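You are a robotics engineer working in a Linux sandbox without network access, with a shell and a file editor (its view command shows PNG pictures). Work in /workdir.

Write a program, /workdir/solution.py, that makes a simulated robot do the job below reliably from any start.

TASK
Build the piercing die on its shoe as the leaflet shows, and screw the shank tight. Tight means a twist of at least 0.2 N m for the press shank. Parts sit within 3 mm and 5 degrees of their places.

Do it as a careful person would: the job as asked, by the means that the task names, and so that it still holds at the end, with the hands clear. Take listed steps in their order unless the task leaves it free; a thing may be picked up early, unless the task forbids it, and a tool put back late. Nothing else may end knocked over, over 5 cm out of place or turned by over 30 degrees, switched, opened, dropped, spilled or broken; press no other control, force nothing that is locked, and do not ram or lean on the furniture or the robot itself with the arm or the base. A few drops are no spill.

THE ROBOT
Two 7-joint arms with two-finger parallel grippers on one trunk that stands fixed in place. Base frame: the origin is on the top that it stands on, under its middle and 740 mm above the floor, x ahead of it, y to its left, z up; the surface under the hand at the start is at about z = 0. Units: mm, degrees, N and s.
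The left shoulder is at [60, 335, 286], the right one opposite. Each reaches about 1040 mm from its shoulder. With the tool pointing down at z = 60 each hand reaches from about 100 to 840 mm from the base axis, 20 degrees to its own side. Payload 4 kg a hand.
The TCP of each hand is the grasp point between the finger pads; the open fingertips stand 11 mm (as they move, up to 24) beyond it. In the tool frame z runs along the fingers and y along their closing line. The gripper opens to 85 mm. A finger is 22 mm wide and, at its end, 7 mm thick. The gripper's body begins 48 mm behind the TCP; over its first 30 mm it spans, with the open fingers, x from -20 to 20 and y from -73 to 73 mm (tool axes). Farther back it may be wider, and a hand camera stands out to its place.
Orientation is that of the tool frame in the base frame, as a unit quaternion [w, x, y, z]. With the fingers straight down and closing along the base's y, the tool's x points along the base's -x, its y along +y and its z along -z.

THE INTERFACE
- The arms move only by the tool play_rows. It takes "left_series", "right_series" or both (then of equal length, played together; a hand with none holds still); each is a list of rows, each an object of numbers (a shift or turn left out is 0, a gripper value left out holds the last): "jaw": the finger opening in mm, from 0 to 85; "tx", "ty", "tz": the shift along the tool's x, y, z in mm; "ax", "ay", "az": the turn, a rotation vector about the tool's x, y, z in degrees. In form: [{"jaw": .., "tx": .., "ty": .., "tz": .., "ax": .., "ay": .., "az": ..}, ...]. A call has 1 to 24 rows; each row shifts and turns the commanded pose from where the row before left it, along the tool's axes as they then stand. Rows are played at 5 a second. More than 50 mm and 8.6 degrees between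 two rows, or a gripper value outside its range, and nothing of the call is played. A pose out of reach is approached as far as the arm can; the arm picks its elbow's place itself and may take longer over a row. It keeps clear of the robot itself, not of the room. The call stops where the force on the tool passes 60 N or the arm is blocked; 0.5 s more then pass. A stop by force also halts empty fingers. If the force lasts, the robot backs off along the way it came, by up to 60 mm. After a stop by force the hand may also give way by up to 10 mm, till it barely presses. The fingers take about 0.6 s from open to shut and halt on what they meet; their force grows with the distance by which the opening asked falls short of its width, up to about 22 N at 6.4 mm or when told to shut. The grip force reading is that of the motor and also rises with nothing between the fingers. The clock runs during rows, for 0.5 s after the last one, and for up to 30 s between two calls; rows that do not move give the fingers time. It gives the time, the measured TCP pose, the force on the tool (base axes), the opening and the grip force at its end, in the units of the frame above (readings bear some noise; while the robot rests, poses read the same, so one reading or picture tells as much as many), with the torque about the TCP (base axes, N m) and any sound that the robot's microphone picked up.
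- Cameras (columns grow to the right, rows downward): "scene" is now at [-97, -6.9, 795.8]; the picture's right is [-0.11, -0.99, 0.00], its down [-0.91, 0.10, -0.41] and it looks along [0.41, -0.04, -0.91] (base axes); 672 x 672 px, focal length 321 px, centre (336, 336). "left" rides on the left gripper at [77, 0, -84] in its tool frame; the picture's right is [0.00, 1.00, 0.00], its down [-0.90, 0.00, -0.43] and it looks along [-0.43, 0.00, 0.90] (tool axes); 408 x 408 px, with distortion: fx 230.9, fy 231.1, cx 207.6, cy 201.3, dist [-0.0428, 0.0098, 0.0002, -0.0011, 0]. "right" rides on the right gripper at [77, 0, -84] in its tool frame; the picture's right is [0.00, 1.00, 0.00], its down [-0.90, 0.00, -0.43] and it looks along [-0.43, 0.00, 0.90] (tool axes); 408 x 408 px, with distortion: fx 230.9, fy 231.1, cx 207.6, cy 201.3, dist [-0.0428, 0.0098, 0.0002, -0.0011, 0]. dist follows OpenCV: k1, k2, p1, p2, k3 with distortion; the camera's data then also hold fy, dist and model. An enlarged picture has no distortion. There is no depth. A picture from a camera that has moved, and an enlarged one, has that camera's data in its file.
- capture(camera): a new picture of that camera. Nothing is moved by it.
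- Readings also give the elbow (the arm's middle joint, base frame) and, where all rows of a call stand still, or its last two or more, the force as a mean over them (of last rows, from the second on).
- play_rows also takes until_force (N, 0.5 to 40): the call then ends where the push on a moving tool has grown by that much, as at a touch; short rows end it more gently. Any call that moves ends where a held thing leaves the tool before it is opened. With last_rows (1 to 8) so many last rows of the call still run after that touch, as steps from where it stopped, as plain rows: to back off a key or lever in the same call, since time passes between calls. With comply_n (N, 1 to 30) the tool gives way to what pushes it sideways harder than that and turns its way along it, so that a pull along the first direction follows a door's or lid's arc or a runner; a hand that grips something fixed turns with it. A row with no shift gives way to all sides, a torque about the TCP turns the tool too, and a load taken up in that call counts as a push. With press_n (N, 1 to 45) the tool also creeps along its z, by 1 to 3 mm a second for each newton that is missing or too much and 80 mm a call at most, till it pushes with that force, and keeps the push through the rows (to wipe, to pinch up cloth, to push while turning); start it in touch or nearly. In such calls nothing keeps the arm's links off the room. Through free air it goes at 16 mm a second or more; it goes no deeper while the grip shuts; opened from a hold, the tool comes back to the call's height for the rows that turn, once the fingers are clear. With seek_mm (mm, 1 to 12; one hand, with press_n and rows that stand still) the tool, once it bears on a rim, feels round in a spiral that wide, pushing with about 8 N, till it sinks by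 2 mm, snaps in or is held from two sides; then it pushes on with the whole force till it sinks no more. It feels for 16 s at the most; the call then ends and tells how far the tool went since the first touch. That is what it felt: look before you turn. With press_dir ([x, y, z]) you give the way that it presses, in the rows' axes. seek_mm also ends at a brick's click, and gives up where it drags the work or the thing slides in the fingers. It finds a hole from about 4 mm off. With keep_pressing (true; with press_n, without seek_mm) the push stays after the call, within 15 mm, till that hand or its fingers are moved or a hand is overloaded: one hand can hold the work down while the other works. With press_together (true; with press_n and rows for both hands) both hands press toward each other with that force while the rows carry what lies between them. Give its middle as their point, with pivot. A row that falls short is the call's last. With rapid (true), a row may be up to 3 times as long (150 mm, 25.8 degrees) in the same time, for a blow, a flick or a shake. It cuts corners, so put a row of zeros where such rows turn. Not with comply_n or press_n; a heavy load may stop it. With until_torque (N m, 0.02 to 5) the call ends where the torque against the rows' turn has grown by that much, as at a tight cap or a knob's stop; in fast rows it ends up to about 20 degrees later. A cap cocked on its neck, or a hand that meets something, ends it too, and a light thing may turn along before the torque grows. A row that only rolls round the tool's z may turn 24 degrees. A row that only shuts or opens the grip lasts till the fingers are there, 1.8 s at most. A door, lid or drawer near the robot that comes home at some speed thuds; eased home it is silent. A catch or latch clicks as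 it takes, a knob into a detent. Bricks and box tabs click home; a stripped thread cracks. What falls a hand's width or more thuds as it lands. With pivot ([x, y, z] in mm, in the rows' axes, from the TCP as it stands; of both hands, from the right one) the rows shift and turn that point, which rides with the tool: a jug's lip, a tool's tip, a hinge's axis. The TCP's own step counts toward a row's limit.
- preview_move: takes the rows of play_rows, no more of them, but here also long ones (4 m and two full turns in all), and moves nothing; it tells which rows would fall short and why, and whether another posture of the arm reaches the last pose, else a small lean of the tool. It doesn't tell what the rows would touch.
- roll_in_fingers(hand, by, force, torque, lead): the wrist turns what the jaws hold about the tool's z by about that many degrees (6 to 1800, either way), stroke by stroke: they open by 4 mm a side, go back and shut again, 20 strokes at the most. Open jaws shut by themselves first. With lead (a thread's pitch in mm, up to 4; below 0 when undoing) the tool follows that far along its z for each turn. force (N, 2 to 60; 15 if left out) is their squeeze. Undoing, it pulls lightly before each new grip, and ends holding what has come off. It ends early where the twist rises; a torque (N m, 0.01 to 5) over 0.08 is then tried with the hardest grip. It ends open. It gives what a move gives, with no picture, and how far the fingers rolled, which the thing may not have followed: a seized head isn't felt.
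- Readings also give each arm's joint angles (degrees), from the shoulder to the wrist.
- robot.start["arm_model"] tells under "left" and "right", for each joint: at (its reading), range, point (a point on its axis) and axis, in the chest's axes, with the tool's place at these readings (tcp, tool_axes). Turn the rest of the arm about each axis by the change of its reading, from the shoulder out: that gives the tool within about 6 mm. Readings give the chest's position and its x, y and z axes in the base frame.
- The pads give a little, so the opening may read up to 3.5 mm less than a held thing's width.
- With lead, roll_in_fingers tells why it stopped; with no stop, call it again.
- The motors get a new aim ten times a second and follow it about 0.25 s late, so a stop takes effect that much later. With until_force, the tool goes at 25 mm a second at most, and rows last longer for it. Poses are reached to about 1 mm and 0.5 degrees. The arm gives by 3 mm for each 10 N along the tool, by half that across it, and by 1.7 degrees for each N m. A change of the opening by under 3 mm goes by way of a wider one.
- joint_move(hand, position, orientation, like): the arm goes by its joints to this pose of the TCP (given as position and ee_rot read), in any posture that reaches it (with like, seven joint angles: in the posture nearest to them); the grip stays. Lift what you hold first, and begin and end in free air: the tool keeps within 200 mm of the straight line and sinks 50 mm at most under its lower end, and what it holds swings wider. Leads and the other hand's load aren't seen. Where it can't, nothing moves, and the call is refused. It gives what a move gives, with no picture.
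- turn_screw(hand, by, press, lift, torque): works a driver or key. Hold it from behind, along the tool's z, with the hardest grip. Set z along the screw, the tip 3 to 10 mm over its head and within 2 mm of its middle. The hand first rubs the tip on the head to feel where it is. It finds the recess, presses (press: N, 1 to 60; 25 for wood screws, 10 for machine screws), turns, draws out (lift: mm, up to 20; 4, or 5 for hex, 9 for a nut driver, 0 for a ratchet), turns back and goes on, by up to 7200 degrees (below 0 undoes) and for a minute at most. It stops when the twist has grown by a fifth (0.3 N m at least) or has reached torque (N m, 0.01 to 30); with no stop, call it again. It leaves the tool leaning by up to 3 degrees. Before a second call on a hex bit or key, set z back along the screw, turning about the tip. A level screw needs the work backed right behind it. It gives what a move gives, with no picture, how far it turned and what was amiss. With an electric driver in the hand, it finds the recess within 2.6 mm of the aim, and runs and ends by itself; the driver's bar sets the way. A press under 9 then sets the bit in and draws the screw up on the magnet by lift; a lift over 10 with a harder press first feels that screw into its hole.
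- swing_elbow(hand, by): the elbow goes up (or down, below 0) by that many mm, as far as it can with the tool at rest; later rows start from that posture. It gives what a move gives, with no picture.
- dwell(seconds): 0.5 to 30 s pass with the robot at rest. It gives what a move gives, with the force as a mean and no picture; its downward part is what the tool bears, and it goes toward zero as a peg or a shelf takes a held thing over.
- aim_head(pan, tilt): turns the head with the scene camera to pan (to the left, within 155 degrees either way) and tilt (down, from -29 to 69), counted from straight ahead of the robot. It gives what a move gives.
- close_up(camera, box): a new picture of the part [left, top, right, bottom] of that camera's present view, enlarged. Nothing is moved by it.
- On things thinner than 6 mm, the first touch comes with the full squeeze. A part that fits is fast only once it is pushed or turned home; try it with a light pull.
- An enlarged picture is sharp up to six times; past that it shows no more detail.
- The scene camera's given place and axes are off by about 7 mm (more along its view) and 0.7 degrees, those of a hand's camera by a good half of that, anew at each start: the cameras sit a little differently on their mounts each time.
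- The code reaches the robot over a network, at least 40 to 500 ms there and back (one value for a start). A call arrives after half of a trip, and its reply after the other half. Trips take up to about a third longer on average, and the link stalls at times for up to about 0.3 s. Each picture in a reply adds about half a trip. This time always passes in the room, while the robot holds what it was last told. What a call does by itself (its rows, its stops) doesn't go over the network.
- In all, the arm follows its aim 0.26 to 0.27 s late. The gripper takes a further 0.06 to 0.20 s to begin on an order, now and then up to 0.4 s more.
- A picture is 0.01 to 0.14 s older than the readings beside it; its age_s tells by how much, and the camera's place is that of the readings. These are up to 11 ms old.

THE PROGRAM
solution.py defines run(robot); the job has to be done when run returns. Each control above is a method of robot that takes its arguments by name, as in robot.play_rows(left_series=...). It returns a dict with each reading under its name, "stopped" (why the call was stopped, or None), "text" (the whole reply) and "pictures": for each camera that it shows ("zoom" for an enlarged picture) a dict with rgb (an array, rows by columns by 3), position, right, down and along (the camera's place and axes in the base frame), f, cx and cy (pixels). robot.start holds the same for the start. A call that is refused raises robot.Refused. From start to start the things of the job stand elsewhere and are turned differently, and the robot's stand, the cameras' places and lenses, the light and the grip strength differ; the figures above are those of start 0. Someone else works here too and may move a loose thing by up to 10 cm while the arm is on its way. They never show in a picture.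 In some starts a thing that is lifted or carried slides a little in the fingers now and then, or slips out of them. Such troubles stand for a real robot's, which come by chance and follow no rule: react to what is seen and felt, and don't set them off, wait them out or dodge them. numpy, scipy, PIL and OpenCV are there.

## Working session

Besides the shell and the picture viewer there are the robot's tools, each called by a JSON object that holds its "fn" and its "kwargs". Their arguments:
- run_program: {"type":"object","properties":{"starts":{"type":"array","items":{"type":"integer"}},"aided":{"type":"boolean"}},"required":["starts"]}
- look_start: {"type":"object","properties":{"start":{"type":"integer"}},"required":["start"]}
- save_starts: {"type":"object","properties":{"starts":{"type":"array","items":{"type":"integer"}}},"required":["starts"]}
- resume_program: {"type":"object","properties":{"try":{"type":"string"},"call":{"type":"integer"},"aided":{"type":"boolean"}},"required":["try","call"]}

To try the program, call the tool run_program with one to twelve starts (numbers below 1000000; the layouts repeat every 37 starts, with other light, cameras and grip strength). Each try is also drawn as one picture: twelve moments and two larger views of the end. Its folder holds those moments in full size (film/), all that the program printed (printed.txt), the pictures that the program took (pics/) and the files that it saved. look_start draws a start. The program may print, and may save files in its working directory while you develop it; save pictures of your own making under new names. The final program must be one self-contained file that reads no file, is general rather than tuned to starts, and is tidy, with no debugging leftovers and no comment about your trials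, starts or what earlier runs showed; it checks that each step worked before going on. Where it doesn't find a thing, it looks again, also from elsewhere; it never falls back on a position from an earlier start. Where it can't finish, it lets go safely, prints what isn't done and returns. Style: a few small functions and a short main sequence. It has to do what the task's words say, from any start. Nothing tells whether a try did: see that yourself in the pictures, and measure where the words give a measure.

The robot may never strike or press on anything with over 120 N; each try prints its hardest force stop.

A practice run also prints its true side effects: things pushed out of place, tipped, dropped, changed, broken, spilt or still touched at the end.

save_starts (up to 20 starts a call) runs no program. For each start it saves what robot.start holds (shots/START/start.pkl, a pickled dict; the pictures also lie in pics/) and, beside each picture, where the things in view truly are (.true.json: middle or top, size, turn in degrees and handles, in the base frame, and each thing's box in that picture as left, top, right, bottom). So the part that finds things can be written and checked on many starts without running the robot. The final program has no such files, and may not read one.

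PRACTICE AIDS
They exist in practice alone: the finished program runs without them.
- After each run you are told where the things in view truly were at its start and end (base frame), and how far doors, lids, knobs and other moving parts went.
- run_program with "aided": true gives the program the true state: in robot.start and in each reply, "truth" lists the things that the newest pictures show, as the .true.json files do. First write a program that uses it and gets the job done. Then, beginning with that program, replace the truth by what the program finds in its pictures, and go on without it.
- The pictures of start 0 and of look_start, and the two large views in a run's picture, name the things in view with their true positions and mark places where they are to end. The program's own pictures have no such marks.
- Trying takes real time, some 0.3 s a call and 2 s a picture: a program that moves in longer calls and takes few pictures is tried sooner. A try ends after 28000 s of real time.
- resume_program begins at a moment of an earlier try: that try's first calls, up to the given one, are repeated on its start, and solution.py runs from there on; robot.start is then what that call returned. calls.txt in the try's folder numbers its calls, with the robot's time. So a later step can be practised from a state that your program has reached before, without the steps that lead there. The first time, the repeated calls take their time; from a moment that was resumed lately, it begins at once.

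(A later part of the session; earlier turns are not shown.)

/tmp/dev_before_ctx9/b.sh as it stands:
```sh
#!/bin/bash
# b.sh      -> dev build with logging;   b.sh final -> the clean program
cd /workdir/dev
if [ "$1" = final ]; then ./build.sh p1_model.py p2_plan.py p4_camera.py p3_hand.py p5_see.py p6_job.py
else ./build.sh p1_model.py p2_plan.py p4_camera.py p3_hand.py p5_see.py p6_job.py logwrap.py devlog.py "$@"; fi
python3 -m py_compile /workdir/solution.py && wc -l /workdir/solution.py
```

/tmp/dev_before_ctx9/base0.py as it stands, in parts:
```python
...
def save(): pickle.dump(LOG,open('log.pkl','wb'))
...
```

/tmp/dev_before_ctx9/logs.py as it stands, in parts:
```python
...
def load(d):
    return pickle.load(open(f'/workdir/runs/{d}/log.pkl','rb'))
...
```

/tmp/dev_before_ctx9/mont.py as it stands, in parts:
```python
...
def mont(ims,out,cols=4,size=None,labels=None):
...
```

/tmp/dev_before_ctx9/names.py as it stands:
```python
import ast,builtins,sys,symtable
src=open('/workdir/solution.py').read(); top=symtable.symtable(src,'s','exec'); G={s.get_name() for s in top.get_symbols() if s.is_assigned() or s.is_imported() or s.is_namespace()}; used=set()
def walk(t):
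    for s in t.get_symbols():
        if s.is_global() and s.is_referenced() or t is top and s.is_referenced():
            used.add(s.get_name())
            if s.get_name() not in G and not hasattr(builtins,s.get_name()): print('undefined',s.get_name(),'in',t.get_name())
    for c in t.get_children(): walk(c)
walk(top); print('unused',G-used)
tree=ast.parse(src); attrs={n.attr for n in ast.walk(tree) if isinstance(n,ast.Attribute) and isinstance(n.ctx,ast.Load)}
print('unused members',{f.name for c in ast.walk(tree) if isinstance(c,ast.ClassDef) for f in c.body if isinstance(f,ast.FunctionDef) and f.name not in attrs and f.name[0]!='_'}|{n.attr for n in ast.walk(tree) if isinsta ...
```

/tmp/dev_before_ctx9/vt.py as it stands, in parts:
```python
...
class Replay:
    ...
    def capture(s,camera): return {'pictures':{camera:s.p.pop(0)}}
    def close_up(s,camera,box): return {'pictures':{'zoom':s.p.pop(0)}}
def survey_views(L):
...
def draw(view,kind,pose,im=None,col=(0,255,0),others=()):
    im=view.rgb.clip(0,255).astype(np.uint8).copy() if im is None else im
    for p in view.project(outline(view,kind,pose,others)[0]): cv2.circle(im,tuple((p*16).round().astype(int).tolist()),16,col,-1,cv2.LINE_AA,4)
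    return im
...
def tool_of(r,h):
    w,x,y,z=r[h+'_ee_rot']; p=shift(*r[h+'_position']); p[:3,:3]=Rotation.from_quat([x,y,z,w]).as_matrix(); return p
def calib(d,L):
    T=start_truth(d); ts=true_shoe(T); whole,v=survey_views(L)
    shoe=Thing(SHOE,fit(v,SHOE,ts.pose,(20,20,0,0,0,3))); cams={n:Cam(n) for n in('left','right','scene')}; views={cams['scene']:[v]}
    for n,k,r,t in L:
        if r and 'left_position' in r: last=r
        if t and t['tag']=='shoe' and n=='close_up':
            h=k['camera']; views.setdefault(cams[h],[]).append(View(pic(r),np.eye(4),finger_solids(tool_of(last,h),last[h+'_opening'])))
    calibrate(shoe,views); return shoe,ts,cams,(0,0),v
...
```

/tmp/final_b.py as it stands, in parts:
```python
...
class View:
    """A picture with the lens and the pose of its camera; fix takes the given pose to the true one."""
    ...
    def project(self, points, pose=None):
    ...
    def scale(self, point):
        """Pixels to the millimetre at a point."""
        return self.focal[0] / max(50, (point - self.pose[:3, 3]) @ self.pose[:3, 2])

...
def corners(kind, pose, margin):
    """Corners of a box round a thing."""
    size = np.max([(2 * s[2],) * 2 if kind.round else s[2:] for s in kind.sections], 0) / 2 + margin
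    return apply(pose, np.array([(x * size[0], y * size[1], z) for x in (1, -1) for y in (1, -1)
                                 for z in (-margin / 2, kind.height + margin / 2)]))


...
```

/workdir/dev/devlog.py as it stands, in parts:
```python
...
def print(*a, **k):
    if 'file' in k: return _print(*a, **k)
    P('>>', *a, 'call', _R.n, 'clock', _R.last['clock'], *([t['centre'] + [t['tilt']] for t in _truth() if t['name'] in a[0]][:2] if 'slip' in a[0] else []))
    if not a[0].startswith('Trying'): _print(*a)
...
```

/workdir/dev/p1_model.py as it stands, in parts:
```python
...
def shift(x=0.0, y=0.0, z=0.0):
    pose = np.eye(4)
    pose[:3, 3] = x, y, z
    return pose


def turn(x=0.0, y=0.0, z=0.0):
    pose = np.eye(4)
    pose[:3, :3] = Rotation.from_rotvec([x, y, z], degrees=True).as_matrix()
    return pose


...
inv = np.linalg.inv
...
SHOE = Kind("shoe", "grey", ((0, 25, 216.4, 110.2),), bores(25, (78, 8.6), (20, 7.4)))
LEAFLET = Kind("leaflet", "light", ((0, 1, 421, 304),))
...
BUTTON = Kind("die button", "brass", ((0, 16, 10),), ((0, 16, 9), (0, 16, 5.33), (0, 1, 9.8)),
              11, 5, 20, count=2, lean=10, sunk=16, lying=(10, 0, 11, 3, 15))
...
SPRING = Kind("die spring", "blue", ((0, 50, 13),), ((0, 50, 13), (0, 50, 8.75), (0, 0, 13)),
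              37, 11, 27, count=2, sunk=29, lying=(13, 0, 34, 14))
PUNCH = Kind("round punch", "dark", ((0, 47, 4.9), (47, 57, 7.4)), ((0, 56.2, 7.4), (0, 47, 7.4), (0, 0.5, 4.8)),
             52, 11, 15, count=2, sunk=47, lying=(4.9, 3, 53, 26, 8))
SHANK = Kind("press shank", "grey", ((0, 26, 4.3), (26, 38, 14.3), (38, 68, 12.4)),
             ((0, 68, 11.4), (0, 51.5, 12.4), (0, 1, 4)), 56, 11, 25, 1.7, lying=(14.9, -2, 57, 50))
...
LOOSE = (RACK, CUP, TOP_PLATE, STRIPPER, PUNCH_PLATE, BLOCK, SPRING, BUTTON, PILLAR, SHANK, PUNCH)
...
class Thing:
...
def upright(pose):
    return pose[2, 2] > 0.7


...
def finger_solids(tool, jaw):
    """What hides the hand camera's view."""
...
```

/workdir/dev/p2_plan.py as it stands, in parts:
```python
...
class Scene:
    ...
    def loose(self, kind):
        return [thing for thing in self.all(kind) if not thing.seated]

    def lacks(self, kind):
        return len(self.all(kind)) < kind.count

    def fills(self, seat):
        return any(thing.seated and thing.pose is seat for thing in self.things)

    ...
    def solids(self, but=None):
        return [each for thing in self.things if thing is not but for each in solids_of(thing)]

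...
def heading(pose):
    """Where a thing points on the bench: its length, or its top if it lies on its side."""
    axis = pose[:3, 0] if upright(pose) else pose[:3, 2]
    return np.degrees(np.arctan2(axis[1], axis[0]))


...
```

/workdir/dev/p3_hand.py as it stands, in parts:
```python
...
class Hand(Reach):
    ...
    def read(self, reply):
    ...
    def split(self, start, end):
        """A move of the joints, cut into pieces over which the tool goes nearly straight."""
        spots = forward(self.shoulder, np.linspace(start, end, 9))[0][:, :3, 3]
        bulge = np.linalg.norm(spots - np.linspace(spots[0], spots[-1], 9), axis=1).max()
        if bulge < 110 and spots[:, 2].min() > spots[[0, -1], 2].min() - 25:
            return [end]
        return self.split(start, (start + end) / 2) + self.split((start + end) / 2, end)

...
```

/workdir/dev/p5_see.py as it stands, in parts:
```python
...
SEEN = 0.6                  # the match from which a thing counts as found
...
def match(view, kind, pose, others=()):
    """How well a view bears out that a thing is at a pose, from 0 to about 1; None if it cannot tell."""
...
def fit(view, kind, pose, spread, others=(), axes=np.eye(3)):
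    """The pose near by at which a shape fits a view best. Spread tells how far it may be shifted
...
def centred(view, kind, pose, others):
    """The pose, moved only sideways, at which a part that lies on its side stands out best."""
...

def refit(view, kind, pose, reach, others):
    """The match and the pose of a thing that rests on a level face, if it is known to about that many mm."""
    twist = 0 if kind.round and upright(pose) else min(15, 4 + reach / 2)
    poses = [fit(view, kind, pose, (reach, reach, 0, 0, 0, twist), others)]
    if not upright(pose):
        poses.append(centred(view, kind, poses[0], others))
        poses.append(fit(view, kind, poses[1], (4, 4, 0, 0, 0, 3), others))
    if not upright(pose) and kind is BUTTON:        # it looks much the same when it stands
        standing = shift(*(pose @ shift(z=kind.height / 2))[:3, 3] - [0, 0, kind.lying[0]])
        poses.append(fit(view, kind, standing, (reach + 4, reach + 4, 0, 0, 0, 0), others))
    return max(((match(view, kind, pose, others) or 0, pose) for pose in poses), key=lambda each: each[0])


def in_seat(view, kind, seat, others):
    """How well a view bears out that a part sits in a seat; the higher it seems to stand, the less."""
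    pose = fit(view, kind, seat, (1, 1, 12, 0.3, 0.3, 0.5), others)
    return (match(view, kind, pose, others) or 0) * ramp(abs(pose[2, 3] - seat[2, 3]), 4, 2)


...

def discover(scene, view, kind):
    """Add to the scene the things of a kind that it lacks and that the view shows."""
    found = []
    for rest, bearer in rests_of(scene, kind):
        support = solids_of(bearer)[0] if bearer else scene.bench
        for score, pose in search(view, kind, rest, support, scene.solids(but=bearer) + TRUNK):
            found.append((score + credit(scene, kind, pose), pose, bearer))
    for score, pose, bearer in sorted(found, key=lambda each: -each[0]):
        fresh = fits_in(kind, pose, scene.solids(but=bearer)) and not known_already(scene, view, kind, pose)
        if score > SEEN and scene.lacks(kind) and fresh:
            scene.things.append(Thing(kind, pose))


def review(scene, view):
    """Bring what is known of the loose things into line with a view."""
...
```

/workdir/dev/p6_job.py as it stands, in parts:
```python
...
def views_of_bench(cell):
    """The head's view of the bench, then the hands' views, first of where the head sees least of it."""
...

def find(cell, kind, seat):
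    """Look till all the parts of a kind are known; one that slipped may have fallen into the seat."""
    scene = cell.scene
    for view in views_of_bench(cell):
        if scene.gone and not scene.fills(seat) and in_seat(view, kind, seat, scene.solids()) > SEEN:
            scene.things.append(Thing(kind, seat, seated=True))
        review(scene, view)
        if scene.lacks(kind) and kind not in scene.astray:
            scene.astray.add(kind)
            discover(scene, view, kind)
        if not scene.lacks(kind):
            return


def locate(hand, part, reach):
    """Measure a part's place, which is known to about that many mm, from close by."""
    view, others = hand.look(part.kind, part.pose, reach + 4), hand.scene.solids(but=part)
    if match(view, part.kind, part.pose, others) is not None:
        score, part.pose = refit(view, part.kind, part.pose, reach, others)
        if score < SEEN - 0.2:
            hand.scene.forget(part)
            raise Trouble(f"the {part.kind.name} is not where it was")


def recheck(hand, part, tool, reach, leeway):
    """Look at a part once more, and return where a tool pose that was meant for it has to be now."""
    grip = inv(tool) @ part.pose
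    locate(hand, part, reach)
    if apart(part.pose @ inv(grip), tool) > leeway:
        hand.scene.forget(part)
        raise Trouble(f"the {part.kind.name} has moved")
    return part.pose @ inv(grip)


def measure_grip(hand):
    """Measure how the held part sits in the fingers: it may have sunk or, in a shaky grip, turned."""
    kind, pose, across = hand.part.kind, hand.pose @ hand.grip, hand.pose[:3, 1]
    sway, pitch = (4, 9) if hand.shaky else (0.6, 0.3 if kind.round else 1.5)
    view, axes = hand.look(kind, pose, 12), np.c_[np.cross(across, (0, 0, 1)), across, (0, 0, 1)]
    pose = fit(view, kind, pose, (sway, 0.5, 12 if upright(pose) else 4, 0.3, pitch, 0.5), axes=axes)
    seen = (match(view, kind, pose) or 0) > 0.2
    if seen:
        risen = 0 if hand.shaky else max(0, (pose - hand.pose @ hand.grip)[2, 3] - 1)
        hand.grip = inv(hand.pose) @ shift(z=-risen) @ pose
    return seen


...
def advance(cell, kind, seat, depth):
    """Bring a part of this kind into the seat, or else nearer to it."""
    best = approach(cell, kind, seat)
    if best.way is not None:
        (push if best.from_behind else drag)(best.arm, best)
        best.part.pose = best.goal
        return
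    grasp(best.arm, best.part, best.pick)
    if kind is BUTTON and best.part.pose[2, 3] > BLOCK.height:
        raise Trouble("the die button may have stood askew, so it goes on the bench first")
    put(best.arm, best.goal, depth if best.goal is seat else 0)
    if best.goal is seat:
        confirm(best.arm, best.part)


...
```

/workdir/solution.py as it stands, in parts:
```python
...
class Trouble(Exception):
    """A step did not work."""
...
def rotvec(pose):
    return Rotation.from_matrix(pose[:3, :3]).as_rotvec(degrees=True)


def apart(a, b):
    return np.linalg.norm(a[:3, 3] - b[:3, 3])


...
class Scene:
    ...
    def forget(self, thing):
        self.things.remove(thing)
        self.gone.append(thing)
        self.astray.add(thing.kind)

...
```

View /tmp/m.png

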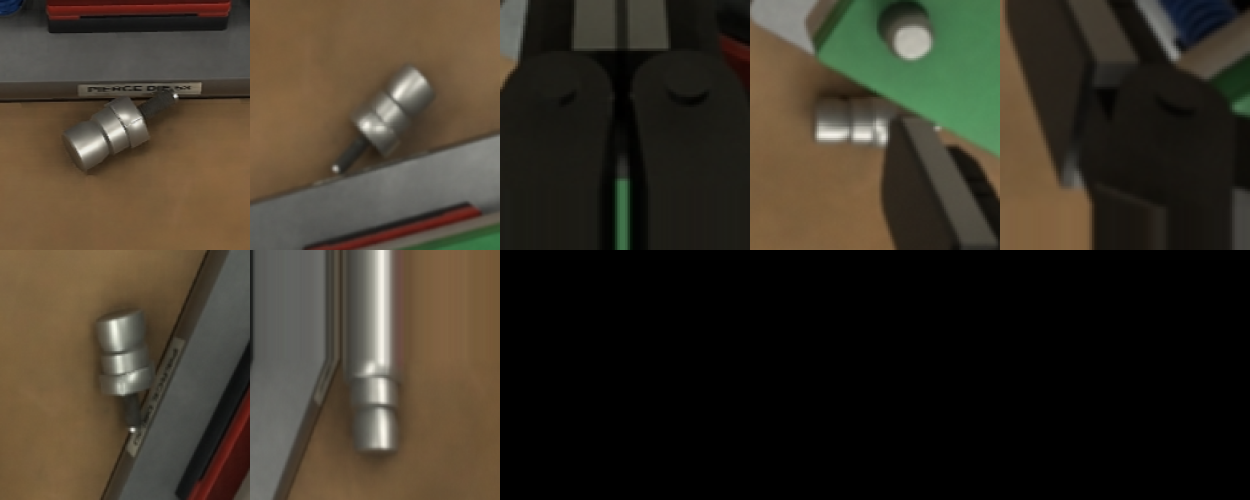

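```bash
cd /workdir; python3 - <<'E'
p='/workdir/dev/p5_see.py'; s=open(p).read()
s=s.replace("def discover(scene, view, kind):","def discover(scene, view, kind, least=SEEN):").replace("if score > SEEN and scene.lacks(kind) and fresh:","if score > least and scene.lacks(kind) and fresh:")
open(p,'w').write(s)
p='/workdir/dev/p6_job.py'; s=open(p).read()
old=s[s.index("def find(cell"):s.index("def locate(")]
new='''def find(cell, kind, seat):
    """Look till all the parts of a kind are known; one that slipped may have fallen into the seat.
    If none of them shows, look round once more for a fainter likeness."""
    scene = cell.scene
    for least in (SEEN, SEEN - 0.12):
        for view in views_of_bench(cell):
            if scene.gone and not scene.fills(seat) and in_seat(view, kind, seat, scene.solids()) > SEEN:
                scene.things.append(Thing(kind, seat, seated=True))
            review(scene, view)
            if scene.lacks(kind) and (kind not in scene.astray or least < SEEN):
                scene.astray.add(kind)
                discover(scene, view, kind, least)
            if not scene.lacks(kind):
                return
        if scene.loose(kind) or scene.fills(seat):
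            return


'''
open(p,'w').write(s.replace(old,new))
E
cat > /tmp/r3.py <<'E'
exec(open('/workdir/dev/vt.py').read())
K={k.name:k for k in (SHOE,LEAFLET)+LOOSE}
ims=[];C=[]
L=load('034_start74'); i=0
for n,k,r,t in L:
    if not r: continue
    i+=1
    if 'left_position' in r: last=r
    if n=='close_up' and t and t.get('part')=='die button' and t['tag'] in('hover','low','last') and k['camera']!='scene' and not upright(t['at']):
        h=k['camera']; v=View(pic(r),t['fix'],finger_solids(tool_of(last,h),last[h+'_opening']))
        tr=[x for x in r['truth'] if x['name']=='die button' and 45<x['tilt']<135]
        if not tr: continue
        reach={'hover':12,'low':8,'last':4}[t['tag']]
        s,p=refit(v,BUTTON,t['at'],reach,[]); c=(p@shift(z=8))[:3,3]; C.append((i,pic(r),t['fix'],v.blinds,t['at'],reach,tr[0]))
        print(i,t['tag'],'%.2f'%s,'err',c-tr[0]['centre'],'head %.0f'%heading(p),'from %.0f'%heading(t['at']),upright(p),tr[0]['yaw'])
        im=draw(v,BUTTON,p); R=int(26*v.scale(c)); im=cv2.resize(cv2.getRectSubPix(im,(2*R,2*R),tuple(v.project(np.array([tr[0]['centre']]))[0])),(200,200)); cv2.putText(im,str(i),(3,15),0,.5,(255,255,255)); ims.append(im)
pickle.dump(C,open('/tmp/b74.pkl','wb'))
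mont(ims,8,'/tmp/m.png')
E
export OMP_NUM_THREADS=1; python3 /tmp/r3.py
```

```text
141 hover 0.79 err [-0.7  1.5  0. ] head -95 from -94 False -1.0
142 hover 1.06 err [1.1 1.5 0. ] head -90 from -95 False -1.0
145 low 1.11 err [1.  1.3 0. ] head -91 from -90 False -1.0
151 last 1.09 err [1.1 1.2 0. ] head -91 from -91 False -1.0
171 hover 0.32 err [ 0.9  4.2 -2. ] head 0 from 90 True 1.0
176 hover 0.56 err [4.1 2.9 0. ] head -180 from 178 False 1.0
177 hover 0.67 err [ 4.8 -0.6  0. ] head -178 from -180 False 1.0
180 low 0.43 err [ 5.3 -0.2  0. ] head -179 from -178 False 1.0
186 last 0.86 err [1.9 3.1 0. ] head -178 from -179 False 1.0
198 hover 0.60 err [ 4.9 -0.9  0. ] head 2 from 1 False 1.0
199 hover 0.81 err [4.2 3.1 0. ] head -2 from 2 False 1.0
202 low 0.40 err [ 5.4 -0.1  0. ] head -2 from -2 False 1.0
208 last 0.31 err [6.9 4.1 0. ] head 30 from -2 False 1.0
220 hover 0.64 err [ 5.  -0.8  0. ] head 4 from 3 False 1.0
221 hover 0.78 err [4.5 3.1 0. ] head -3 from 4 False 1.0
224 low 0.40 err [ 5.1 -0.5  0. ] head -3 from -3 False 1.0
230 last 0.26 err [ 6.1 -0.5  0. ] head -29 from -3 False 1.0
242 hover 0.62 err [ 5.2 -1.   0. ] head 5 from 5 False 1.0
243 hover 0.84 err [ 4.7 -1.1  0. ] head 6 from 5 False 1.0
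246 low 0.47 err [ 4.3 -0.9  0. ] head 1 from 6 False 1.0
253 last 0.71 err [1.2 0.2 0. ] head 1 from 1 False 1.0
273 hover 0.66 err [-0.3  2.9  1. ] head 90 from 90 False 91.0
274 hover 0.94 err [-0.   3.4  1. ] head 94 from 90 False 91.0
277 low 1.03 err [3.1 3.4 1. ] head 93 from 94 False 91.0
283 last 1.05 err [2.8 3.3 1. ] head 93 from 93 False 91.0
315 hover 0.77 err [0.4 2.1 1. ] head 29 from 28 False 120.0
316 hover 1.09 err [1.  0.5 1. ] head 30 from 29 False 120.0
319 low 1.08 err [0.5 0.7 1. ] head 30 from 30 False 120.0
325 last 1.02 err [0.5 0.7 1. ] head 30 from 30 False 120.0
345 hover 0.48 err [0. 5. 1.] head 84 from 90 False -180.0
346 hover 0.98 err [2.4 0.9 1. ] head 91 from 90 False -180.0
349 low 1.04 err [0.7 0.6 1. ] head 91 from 91 False -180.0
355 last 1.08 err [0.6 0.9 1. ] head 90 from 91 False -180.0
404 hover 0.68 err [0.1 0.7 0. ] head 3 from 3 False 91.0
405 hover 0.96 err [0.8 0.8 0. ] head 1 from 3 False 91.0
408 low 0.97 err [0.9 0.5 0. ] head 0 from 1 False 91.0
414 last 1.01 err [1.  0.2 0. ] head 1 from 0 False 91.0
434 hover 0.46 err [1.8 5.7 0. ] head 84 from 90 False 180.0
437 hover 0.77 err [2.7 1.3 0. ] head -92 from -90 False 180.0
438 hover 1.01 err [1.4 1.4 0. ] head -90 from -92 False 180.0
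441 low 1.11 err [1.4 1.4 0. ] head -90 from -90 False 180.0
447 last 1.11 err [1.6 1.2 0. ] head -91 from -90 False 180.0
```

View /tmp/m.png

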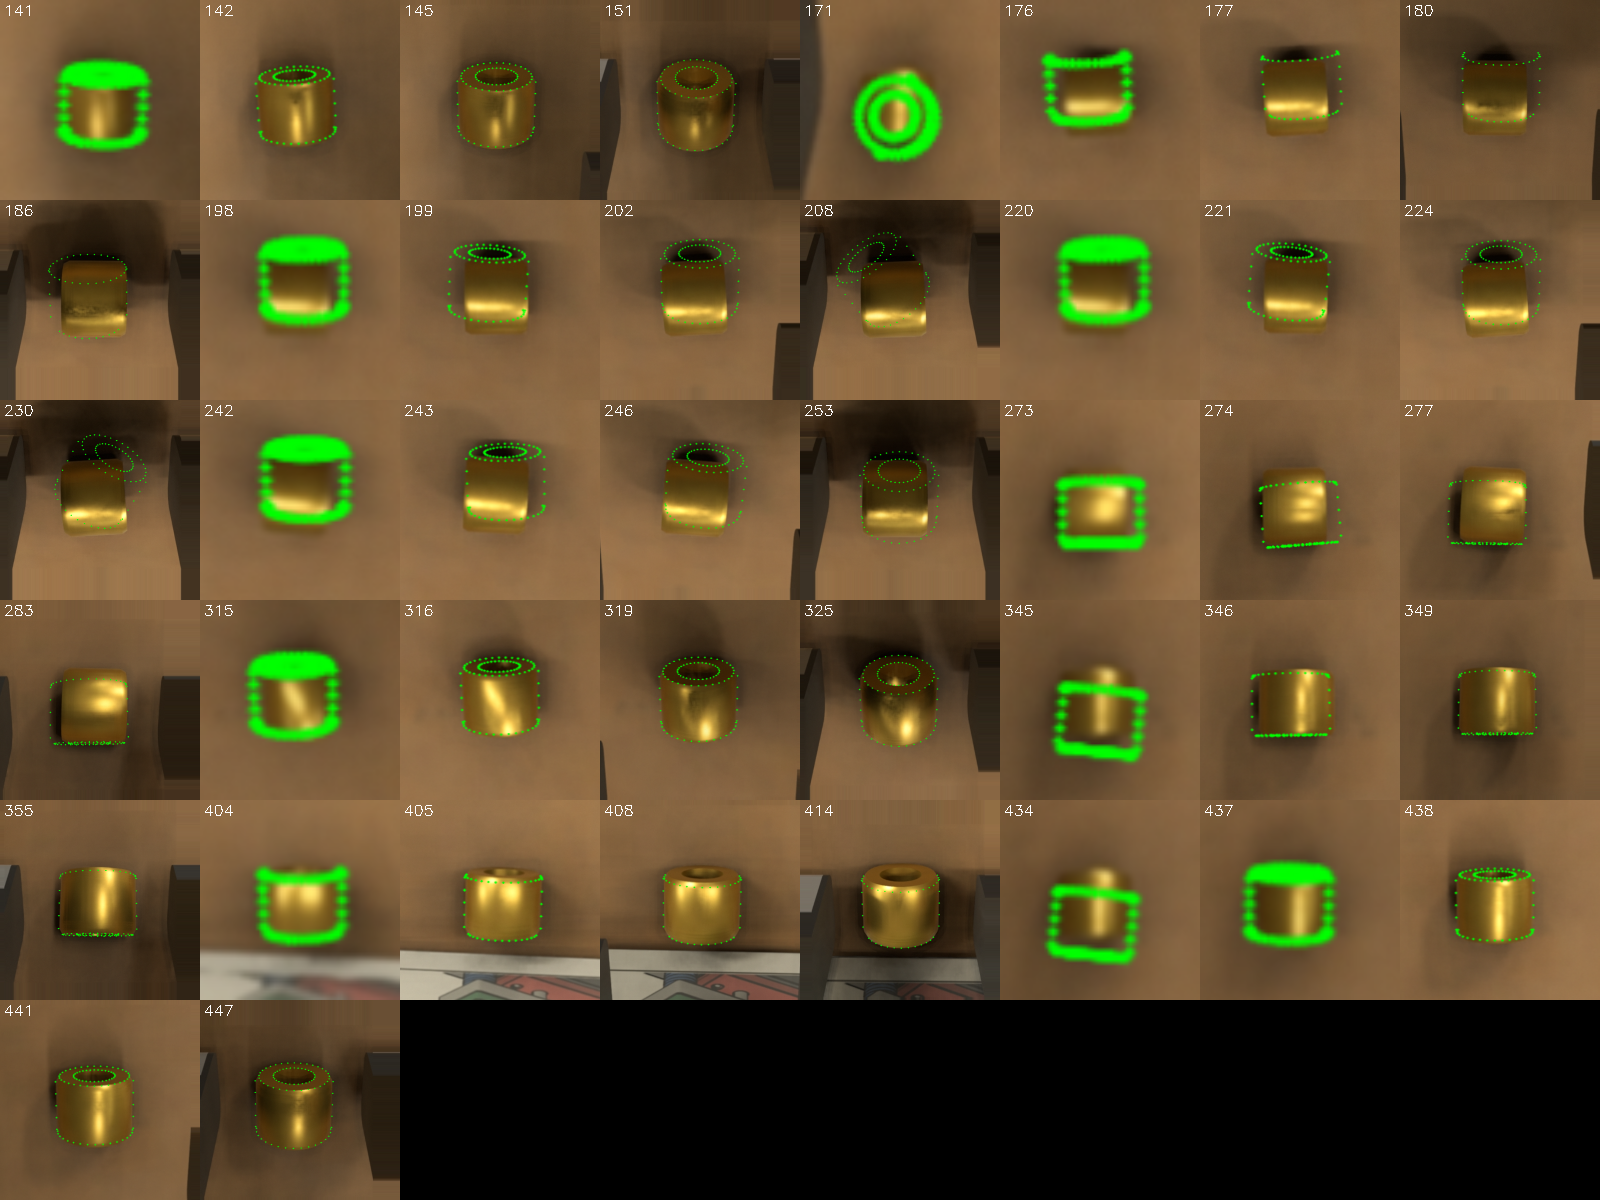

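```bash
cd /workdir; python3 - <<'E'
p='/workdir/dev/p5_see.py'; s=open(p).read()
old=s[s.index("    if not upright(pose) and kind is BUTTON:"):s.index("    return max(((match(view, kind, pose, others) or 0, pose)")]
new='''    if not upright(pose) and kind is BUTTON:        # it looks much the same when it stands, or lies crosswise
        middle = shift(*(poses[1] @ shift(z=kind.height / 2))[:3, 3])
        alike = [middle @ shift(z=-kind.lying[0])] + [middle @ turn(z=z) @ inv(middle) @ pose for z in (90, -90)]
        poses += [fit(view, kind, each, (reach + 2, reach + 2, 0, 0, 0, twist), others) for each in alike]
'''
open(p,'w').write(s.replace(old,new))
E
cat > /tmp/r4.py <<'E'
exec(open('/workdir/dev/vt.py').read())
t0=time.time()
for i,p,fix,bl,at,reach,tr in pickle.load(open('/tmp/b74.pkl','rb')):
    v=View(p,fix,bl); s,p=refit(v,BUTTON,at,reach,[]); c=(p@shift(z=8))[:3,3]
    print(i,'%.2f'%s,(c-tr['centre'])[:2],'%.0f'%((heading(p)-tr['yaw'])%180-90),'UP'*int(upright(p)),end=' | ')
print(time.time()-t0)
E
export OMP_NUM_THREADS=1; python3 /tmp/r4.py
```

```text
141 0.79 [-0.7  1.5] -4  | 142 1.06 [1.1 1.5] 1  | 145 1.11 [1.  1.3] 0  | 151 1.09 [1.1 1.2] -0  | 171 0.42 [-17.    2.9] 88  | 176 0.74 [1.3 0.9] -1  | 177 0.91 [0.9 1. ] -0  | 180 0.88 [1.  1.2] 1  | 186 0.91 [0.3 1.4] 0  | 198 0.65 [0.9 0.8] 3  | 199 0.81 [4.2 3.1] 87  | 202 0.92 [2.5 1.3] 1  | 208 0.97 [0.4 1.4] 0  | 220 0.70 [1.2 1.1] -0  | 221 0.78 [4.5 3.1] 86  | 224 0.94 [2. 1.] 1  | 230 0.67 [4.6 1.4] -0  | 242 0.69 [1.2 0.9] 1  | 243 0.84 [ 4.7 -1.1] -85  | 246 0.94 [2.1 1.5] 0  | 253 0.92 [1.8 1. ] 2  | 273 0.78 [1.2 1.4] -1  | 274 0.96 [1.5 2.1] -0  | 277 1.03 [3.1 3.4] -88  | 283 1.05 [2.8 3.3] -88  | 315 0.77 [0.4 2.1] -1  | 316 1.09 [1.  0.5] -0  | 319 1.08 [0.5 0.7] -0  | 325 1.02 [0.5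 0.7] -0  | 345 0.64 [4.6 2.8] 82  | 346 0.98 [2.4 0.9] 1  | 349 1.04 [0.7 0.6] 1  | 355 1.08 [0.6 0.9] 0  | 404 0.68 [0.1 0.7] 2  | 405 0.96 [0.8 0.8] 0  | 408 0.97 [0.9 0.5] -1  | 414 1.01 [1.  0.2] -0  | 434 0.64 [3.9 2.9] -87  | 437 0.77 [2.7 1.3] -2  | 438 1.01 [1.4 1.4] -0  | 441 1.11 [1.4 1.4] -0  | 447 1.11 [1.6 1.2] -1  | 6.067304849624634
```

```bash
cd /workdir; python3 - <<'E'
p='/workdir/dev/p5_see.py'; s=open(p).read()
old=s[s.index("def refit("):s.index("def in_seat(")]
new='''def lookalikes(pose):
    """A button on its side looks much the same when it stands, or lies crosswise: these poses, with a doubt."""
    middle = shift(*(pose @ shift(z=BUTTON.height / 2))[:3, 3])
    yield middle @ shift(z=-BUTTON.lying[0]), 0
    yield from ((middle @ turn(z=angle) @ inv(middle) @ pose, 0.15) for angle in (90, -90))


def refit(view, kind, pose, reach, others):
    """The match and the pose of a thing that rests on a level face, if it is known to about that many mm."""
    twist = 0 if kind.round and upright(pose) else min(15, 4 + reach / 2)
    fits = [(fit(view, kind, pose, (reach, reach, 0, 0, 0, twist), others), 0)]
    if not upright(pose):
        middling = centred(view, kind, fits[0][0], others)
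        fits += [(middling, 0), (fit(view, kind, middling, (4, 4, 0, 0, 0, 3), others), 0)]
    if not upright(pose) and kind is BUTTON:
        spread = (reach + 4, reach + 4, 0, 0, 0, twist)
        fits += [(fit(view, kind, alike, spread, others), doubt) for alike, doubt in lookalikes(pose)]
    matches = [((match(view, kind, pose, others) or 0) - doubt, pose) for pose, doubt in fits]
    return max(matches, key=lambda each: each[0])


'''
open(p,'w').write(s.replace(old,new))
p='/workdir/dev/p6_job.py'; s=open(p).read()
old=s[s.index("    if apart(part.pose @ inv(grip), tool) > leeway:"):s.index("def measure_grip(")]
new='''    now = part.pose @ inv(grip)
    if np.linalg.norm(rotvec(inv(tool) @ now)) > 45:
        raise Trouble(f"the {part.kind.name} does not lie as it seemed to")
    if apart(now, tool) > leeway:
        hand.scene.forget(part)
        raise Trouble(f"the {part.kind.name} has moved")
    return now


'''
open(p,'w').write(s.replace(old,new))
E
export OMP_NUM_THREADS=1; python3 /tmp/r4.py & (dev/b.sh && timeout 300 python3 dev/mock.py 3 120 2>&1 | tail -2); wait; dev/b.sh final; python3 dev/names.py; awk 'length>120' solution.py; cp solution.py dev/final_e.txt
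```

```text
1793 /workdir/solution.py
>> The die is built and its shank is tight. call 360 clock 386

141 0.79 [-0.7  1.5] -4  | 142 1.06 [1.1 1.5] 1  | 145 1.11 [1.  1.3] 0  | 151 1.09 [1.1 1.2] -0  | 171 0.66 [-0.9  2.9] 88  | 176 0.60 [1.2 0.9] -0  | 177 0.67 [ 4.8 -0.6] -89  | 180 0.74 [1.6 1.1] 1  | 186 0.86 [1.9 3.1] -89  | 198 0.60 [ 4.9 -0.9] -89  | 199 0.81 [4.2 3.1] 87  | 202 0.78 [2.4 1.3] 1  | 208 0.47 [4.1 1.5] 0  | 220 0.64 [ 5.  -0.8] -87  | 221 0.78 [4.5 3.1] 86  | 224 0.79 [2.1 0.9] 1  | 230 0.51 [4.6 1.4] -0  | 242 0.62 [ 5.2 -1. ] -86  | 243 0.84 [ 4.7 -1.1] -85  | 246 0.79 [2.1 1.6] 0  | 253 0.71 [2.  1.6] -2  | 273 0.66 [-0.3  2.9] 89  | 274 0.94 [-0.   3.4] -87  | 277 1.03 [3.1 3.4] -88  | 283 1.05 [2.8 3.3] -88  | 315 0.77 [0.4 2.1] -1  | 316 1.09 [1.  0.5] -0  | 319 1.08 [0.5 0.7] -0  | 325 1.02 [0.5 0.7] -0  | 345 0.49 [4.5 2.6] 82  | 346 0.98 [2.4 0.9] 1  | 349 1.04 [0.7 0.6] 1  | 355 1.08 [0.6 0.9] 0  | 404 0.68 [0.1 0.7] 2  | 405 0.96 [0.8 0.8] 0  | 408 0.97 [0.9 0.5] -1  | 414 1.01 [1.  0.2] -0  | 434 0.50 [4.  3.1] -87  | 437 0.77 [2.7 1.3] -2  | 438 1.01 [1.4 1.4] -0  | 441 1.11 [1.4 1.4] -0  | 447 1.11 [1.6 1.2] -1  | 5.760345697402954
1693 /workdir/solution.py
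unused {'run'}
unused members set()
```

{"fn": "run_program", "kwargs": {"starts": [337,345,346,356,367,372]}}

```text
start 337: the program ran to its end; ended at 836 s after 488 calls; force stops 0; side effects: none; picture: runs/036_start337/film.png
truly, at the start (base frame, mm): guide pillar middle [223.0, 150.0, 74.0], turned -7.0 degrees; die button middle [372.0, -1.0, 8.0], turned -89.0 degrees; die spring middle [425.0, 172.0, 25.0], turned 151.0 degrees; round punch middle [406.0, 46.0, 29.0], turned -11.0 degrees; guide pillar middle [267.0, 144.0, 74.0], turned -7.0 degrees; die button middle [323.0, -8.0, 8.0], turned -49.0 degrees; die spring middle [790.0, -18.0, 25.0], turned -74.0 degrees; round punch middle [193.0, -20.0, 29.0], turned -74.0 degrees; die block middle [256.0, 259.0, 8.0], turned 35.0 degrees; stripper bridge middle [438.0, -239.0, 7.0], turned 22.0 degrees; punch plate middle [813.0, -204.0, 8.0], turned -123.0 degrees; top plate middle [901.0, 93.0, 8.0], turned -3.0 degrees; press shank middle [563.0, -38.0, 34.0], turned -25.0 degrees; leaflet middle [586.0, 321.0, 133.0], turned 2.0 degrees; pillar holder middle [282.0, 143.0, 17.0], turned -7.0 degrees
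truly, at the end (base frame, mm): guide pillar middle [512.0, 90.0, 66.0], turned -55.0 degrees; die button middle [610.0, 90.0, 33.0], turned -71.0 degrees; die spring middle [512.0, 89.0, 55.0], turned 136.0 degrees; round punch middle [610.0, 90.0, 78.0], turned 25.0 degrees; guide pillar middle [668.0, 90.0, 66.0], turned 12.0 degrees; die button middle [570.0, 90.0, 33.0], turned -74.0 degrees; die spring middle [668.0, 90.0, 55.0], turned -71.0 degrees; die block middle [590.0, 90.0, 33.0], turned 0.0 degrees; stripper bridge middle [590.0, 90.0, 48.0], turned 0.0 degrees; punch plate middle [590.0, 90.0, 88.0], turned -180.0 degrees; top plate middle [590.0, 90.0, 104.0], turned 0.0 degrees; press shank middle [590.0, 90.0, 120.0], turned -8.0 degrees; leaflet middle [586.0, 321.0, 133.0], turned 2.0 degrees; shank holder middle [850.0, 175.0, 17.0], turned 0.0 degrees; pillar holder middle [282.0, 142.0, 17.0], turned -7.0 degrees
Trying again: the top plate is not where it was.
The die is built and its shank is tight.

start 345: the program ran to its end; ended at 1006 s after 576 calls; force stops 0; side effects: none; picture: runs/036_start345/film.png
truly, at the start (base frame, mm): guide pillar middle [908.0, -181.0, 74.0], turned -175.0 degrees; die button middle [661.0, 93.0, 8.0], turned -82.0 degrees; die spring middle [602.0, 16.0, 25.0], turned -111.0 degrees; round punch middle [659.0, -30.0, 29.0], turned 9.0 degrees; guide pillar middle [863.0, -185.0, 74.0], turned -175.0 degrees; die button middle [556.0, 129.0, 8.0], turned 8.0 degrees; die spring middle [555.0, 228.0, 25.0], turned -121.0 degrees; round punch middle [705.0, -92.0, 29.0], turned -5.0 degrees; die block middle [882.0, 46.0, 8.0], turned -58.0 degrees; stripper bridge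 middle [615.0, -180.0, 7.0], turned 171.0 degrees; punch plate middle [194.0, 144.0, 8.0], turned 158.0 degrees; top plate middle [278.0, 0.0, 8.0], turned -19.0 degrees; press shank middle [447.0, 74.0, 34.0], turned -131.0 degrees; leaflet middle [510.0, -324.0, 133.0], turned 180.0 degrees; shank holder middle [250.0, -175.0, 17.0], turned 180.0 degrees
truly, at the end (base frame, mm): guide pillar middle [432.0, -90.0, 66.0], turned 155.0 degrees; die button middle [530.0, -90.0, 33.0], turned -169.0 degrees; die spring middle [588.0, -91.0, 55.0], turned -116.0 degrees; guide pillar middle [588.0, -90.0, 66.0], turned 173.0 degrees; die button middle [489.0, -90.0, 33.0], turned -16.0 degrees; die spring middle [432.0, -91.0, 55.0], turned -118.0 degrees; die block middle [510.0, -90.0, 33.0], turned 0.0 degrees; stripper bridge middle [510.0, -90.0, 48.0], turned 180.0 degrees; punch plate middle [510.0, -90.0, 88.0], turned 0.0 degrees; top plate middle [510.0, -90.0, 104.0], turned 0.0 degrees; press shank middle [510.0, -90.0, 120.0], turned -173.0 degrees; leaflet middle [510.0, -324.0, 133.0], turned 180.0 degrees; shank holder middle [250.0, -175.0, 17.0], turned 180.0 degrees; pillar holder middle [848.0, -186.0, 17.0], turned -175.0 degrees
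Trying again: the die button slipped out of the fingers.
Trying again: the die button slipped out of the fingers.
Trying again: the guide pillar is not where it was.
The die is built and its shank is tight.

start 346: the program ran to its end; ended at 984 s after 499 calls; force stops 0; side effects: none; picture: runs/036_start346/film.png
truly, at the start (base frame, mm): guide pillar middle [188.0, 183.0, 74.0], turned -11.0 degrees; die button middle [482.0, -43.0, 8.0], turned 142.0 degrees; die spring middle [703.0, 165.0, 25.0], turned 56.0 degrees; round punch middle [450.0, 162.0, 29.0], turned 55.0 degrees; guide pillar middle [232.0, 174.0, 74.0], turned -11.0 degrees; die button middle [445.0, 56.0, 8.0], turned -9.0 degrees; die spring middle [588.0, -15.0, 25.0], turned -70.0 degrees; round punch middle [545.0, -5.0, 29.0], turned 89.0 degrees; die block middle [595.0, -100.0, 8.0], turned 92.0 degrees; stripper bridge middle [303.0, -15.0, 7.0], turned -134.0 degrees; punch plate middle [841.0, -121.0, 8.0], turned 33.0 degrees; top plate middle [970.0, 115.0, 8.0], turned -119.0 degrees; press shank middle [775.0, 29.0, 34.0], turned -170.0 degrees; leaflet middle [609.0, 327.0, 133.0], turned 0.0 degrees; pillar holder middle [247.0, 172.0, 17.0], turned -11.0 degrees
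truly, at the end (base frame, mm): guide pillar middle [512.0, 90.0, 66.0], turned -71.0 degrees; die button middle [570.0, 90.0, 33.0], turned -168.0 degrees; die spring middle [668.0, 90.0, 55.0], turned 42.0 degrees; round punch middle [570.0, 90.0, 78.0], turned 27.0 degrees; guide pillar middle [668.0, 90.0, 66.0], turned -101.0 degrees; die button middle [610.0, 90.0, 33.0], turned 79.0 degrees; die spring middle [512.0, 90.0, 55.0], turned -90.0 degrees; round punch middle [610.0, 90.0, 78.0], turned 126.0 degrees; die block middle [590.0, 90.0, 33.0], turned 180.0 degrees; stripper bridge middle [590.0, 90.0, 48.0], turned 180.0 degrees; punch plate middle [590.0, 90.0, 88.0], turned 0.0 degrees; top plate middle [590.0, 90.0, 104.0], turned -180.0 degrees; press shank middle [590.0, 90.0, 120.0], turned 180.0 degrees; leaflet middle [609.0, 327.0, 133.0], turned 0.0 degrees; shank holder middle [850.0, 175.0, 17.0], turned 0.0 degrees; pillar holder middle [247.0, 171.0, 17.0], turned -11.0 degrees
The die is built and its shank is tight.

start 356: the program ran to its end; ended at 837 s after 515 calls; force stops 0; side effects: none; picture: runs/036_start356/film.png
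truly, at the start (base frame, mm): guide pillar middle [374.0, 310.0, 74.0], turned -96.0 degrees; die button middle [250.0, 126.0, 8.0], turned -7.0 degrees; die spring middle [144.0, -228.0, 25.0], turned 164.0 degrees; round punch middle [170.0, 88.0, 29.0], turned -33.0 degrees; guide pillar middle [369.0, 265.0, 74.0], turned -96.0 degrees; die button middle [224.0, 408.0, 8.0], turned -155.0 degrees; die spring middle [86.0, -4.0, 25.0], turned -58.0 degrees; round punch middle [274.0, 324.0, 29.0], turned -153.0 degrees; die block middle [190.0, 333.0, 8.0], turned 0.0 degrees; stripper bridge middle [171.0, 219.0, 7.0], turned 32.0 degrees; punch plate middle [168.0, -72.0, 8.0], turned 95.0 degrees; top plate middle [255.0, -303.0, 8.0], turned -106.0 degrees; press shank middle [393.0, -127.0, 34.0], turned -134.0 degrees; leaflet middle [528.0, -24.0, 133.0], turned -90.0 degrees; pillar holder middle [367.0, 251.0, 17.0], turned -96.0 degrees; shank holder middle [375.0, -300.0, 17.0], turned -90.0 degrees
truly, at the end (base frame, mm): guide pillar middle [290.0, -118.0, 66.0], turned -156.0 degrees; die button middle [290.0, -20.0, 33.0], turned 2.0 degrees; guide pillar middle [290.0, 38.0, 66.0], turned -97.0 degrees; die spring middle [290.0, -118.0, 55.0], turned -53.0 degrees; round punch middle [290.0, -60.0, 78.0], turned -166.0 degrees; die block middle [290.0, -40.0, 33.0], turned 90.0 degrees; stripper bridge middle [290.0, -40.0, 48.0], turned -90.0 degrees; punch plate middle [290.0, -40.0, 88.0], turned 90.0 degrees; top plate middle [290.0, -40.0, 104.0], turned -90.0 degrees; press shank middle [290.0, -40.0, 120.0], turned -125.0 degrees; leaflet middle [528.0, -24.0, 133.0], turned -90.0 degrees; shank holder middle [375.0, -300.0,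 17.0], turned -90.0 degrees; pillar holder middle [367.0, 251.0, 17.0], turned -96.0 degrees
The die is built and its shank is tight.

start 367: the program ran to its end; ended at 882 s after 475 calls; force stops 0; side effects: none; picture: runs/036_start367/film.png
truly, at the start (base frame, mm): guide pillar middle [206.0, 151.0, 74.0], turned -17.0 degrees; die button middle [204.0, -32.0, 8.0], turned -116.0 degrees; die spring middle [318.0, -30.0, 25.0], turned -132.0 degrees; round punch middle [516.0, -250.0, 29.0], turned 120.0 degrees; guide pillar middle [249.0, 138.0, 74.0], turned -17.0 degrees; die spring middle [508.0, -17.0, 25.0], turned 6.0 degrees; round punch middle [462.0, -41.0, 29.0], turned -163.0 degrees; die block middle [440.0, 145.0, 8.0], turned -123.0 degrees; stripper bridge middle [615.0, -72.0, 7.0], turned 145.0 degrees; punch plate middle [934.0, -119.0, 8.0], turned 143.0 degrees; top plate middle [863.0, 50.0, 8.0], turned 12.0 degrees; press shank middle [646.0, -162.0, 34.0], turned -68.0 degrees; leaflet middle [561.0, 319.0, 133.0], turned -1.0 degrees; pillar holder middle [264.0, 133.0, 17.0], turned -17.0 degrees
truly, at the end (base frame, mm): guide pillar middle [512.0, 90.0, 66.0], turned -76.0 degrees; die spring middle [512.0, 90.0, 55.0], turned -120.0 degrees; round punch middle [570.0, 90.0, 78.0], turned 141.0 degrees; guide pillar middle [668.0, 90.0, 66.0], turned -93.0 degrees; die spring middle [669.0, 90.0, 55.0], turned 4.0 degrees; round punch middle [610.0, 90.0, 78.0], turned -110.0 degrees; die block middle [590.0, 90.0, 33.0], turned -180.0 degrees; stripper bridge middle [590.0, 90.0, 48.0], turned 180.0 degrees; punch plate middle [590.0, 90.0, 88.0], turned 180.0 degrees; top plate middle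 [590.0, 90.0, 104.0], turned 0.0 degrees; press shank middle [590.0, 90.0, 120.0], turned -51.0 degrees; leaflet middle [561.0, 319.0, 133.0], turned -1.0 degrees; shank holder middle [850.0, 175.0, 17.0], turned 0.0 degrees; pillar holder middle [264.0, 133.0, 17.0], turned -17.0 degrees
The die is built and its shank is tight.

start 372: the program ran to its end; ended at 854 s after 532 calls; force stops 0; side effects: none; picture: runs/036_start372/film.png
truly, at the start (base frame, mm): guide pillar middle [481.0, 406.0, 74.0], turned -100.0 degrees; die button middle [310.0, -106.0, 8.0], turned 67.0 degrees; die spring middle [459.0, -98.0, 25.0], turned -12.0 degrees; round punch middle [240.0, 127.0, 29.0], turned 65.0 degrees; guide pillar middle [473.0, 361.0, 74.0], turned -100.0 degrees; die button middle [187.0, 287.0, 8.0], turned -147.0 degrees; die spring middle [220.0, -79.0, 25.0], turned -84.0 degrees; round punch middle [226.0, 324.0, 29.0], turned 163.0 degrees; die block middle [288.0, 219.0, 8.0], turned -39.0 degrees; stripper bridge middle [243.0, 1.0, 7.0], turned 13.0 degrees; punch plate middle [217.0, -340.0, 8.0], turned -119.0 degrees; top plate middle [345.0, -300.0, 8.0], turned 92.0 degrees; press shank middle [452.0, 29.0, 34.0], turned -108.0 degrees; pillar holder middle [470.0, 346.0, 17.0], turned -100.0 degrees; leaflet middle [610.0, 22.0, 133.0], turned -88.0 degrees; shank holder middle [475.0, -250.0, 17.0], turned -90.0 degrees
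truly, at the end (base frame, mm): guide pillar middle [390.0, -68.0, 66.0], turned -139.0 degrees; die spring middle [389.0, 87.0, 55.0], turned 28.0 degrees; guide pillar middle [390.0, 88.0, 66.0], turned -146.0 degrees; die spring middle [390.0, -69.0, 55.0], turned -48.0 degrees; die block middle [390.0, 10.0, 33.0], turned -90.0 degrees; stripper bridge middle [390.0, 10.0, 48.0], turned -90.0 degrees; punch plate middle [390.0, 10.0, 88.0], turned -90.0 degrees; top plate middle [390.0, 10.0, 104.0], turned 90.0 degrees; press shank middle [390.0, 10.0, 120.0], turned -106.0 degrees; leaflet middle [610.0, 22.0, 133.0], turned -88.0 degrees; shank holder middle [475.0, -250.0, 17.0], turned -90.0 degrees; pillar holder middle [470.0, 346.0, 17.0], turned -100.0 degrees
Trying again: the die block slipped out of the fingers.
Trying again: the die button slipped out of the fingers.
Trying again: the top plate slipped out of the fingers.
The die is built and its shank is tight.
```

```bash
cd /workdir; cat > /tmp/seats.py <<'E'
exec(open('/workdir/dev/final_e.txt').read())
import json,glob,sys
from PIL import Image,ImageDraw
rows=[a.split(',') for a in sys.argv[1:]]; S=190
W=Image.new('RGB',(S*7,S*len(rows)))
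for j,(d,x,y,a) in enumerate(rows):
    shoe=shift(float(x),float(y))@turn(z=float(a))
    for i,(kind,sx,z) in enumerate([(BUTTON,20,25),(BUTTON,-20,25),(SPRING,78,30),(SPRING,-78,30),(PUNCH,20,49),(PUNCH,-20,49),(SHANK,0,86)]):
        best=None; C=corners(kind,shoe@shift(sx,0,z),15)
        for f in sorted(glob.glob(f'/workdir/runs/{d}/pics/*_zoom.json'),key=lambda f:int(f.split('/')[-1].split('_')[0])):
            p=json.load(open(f)); p['rgb']=np.zeros((408,408,3)); v=View(p,np.eye(4)); px=v.project(C)
            if np.abs((px.min(0)+px.max(0))/2-204).max()<60 and 330<np.ptp(px,axis=0).max()<480: best=f
        if best:
            im=Image.open(best[:-4]+'png').convert('RGB').resize((S,S)); ImageDraw.Draw(im).text((2,2),d[4:]+' '+kind.name,fill='yellow'); W.paste(im,(i*S,j*S))
W.save('/tmp/m.png')
E
python3 /tmp/seats.py 036_start337,590,90,0 036_start345,510,-90,0 036_start356,290,-40,90 036_start367,590,90,0 036_start372,390,10,90
```

```text
(no output)
```

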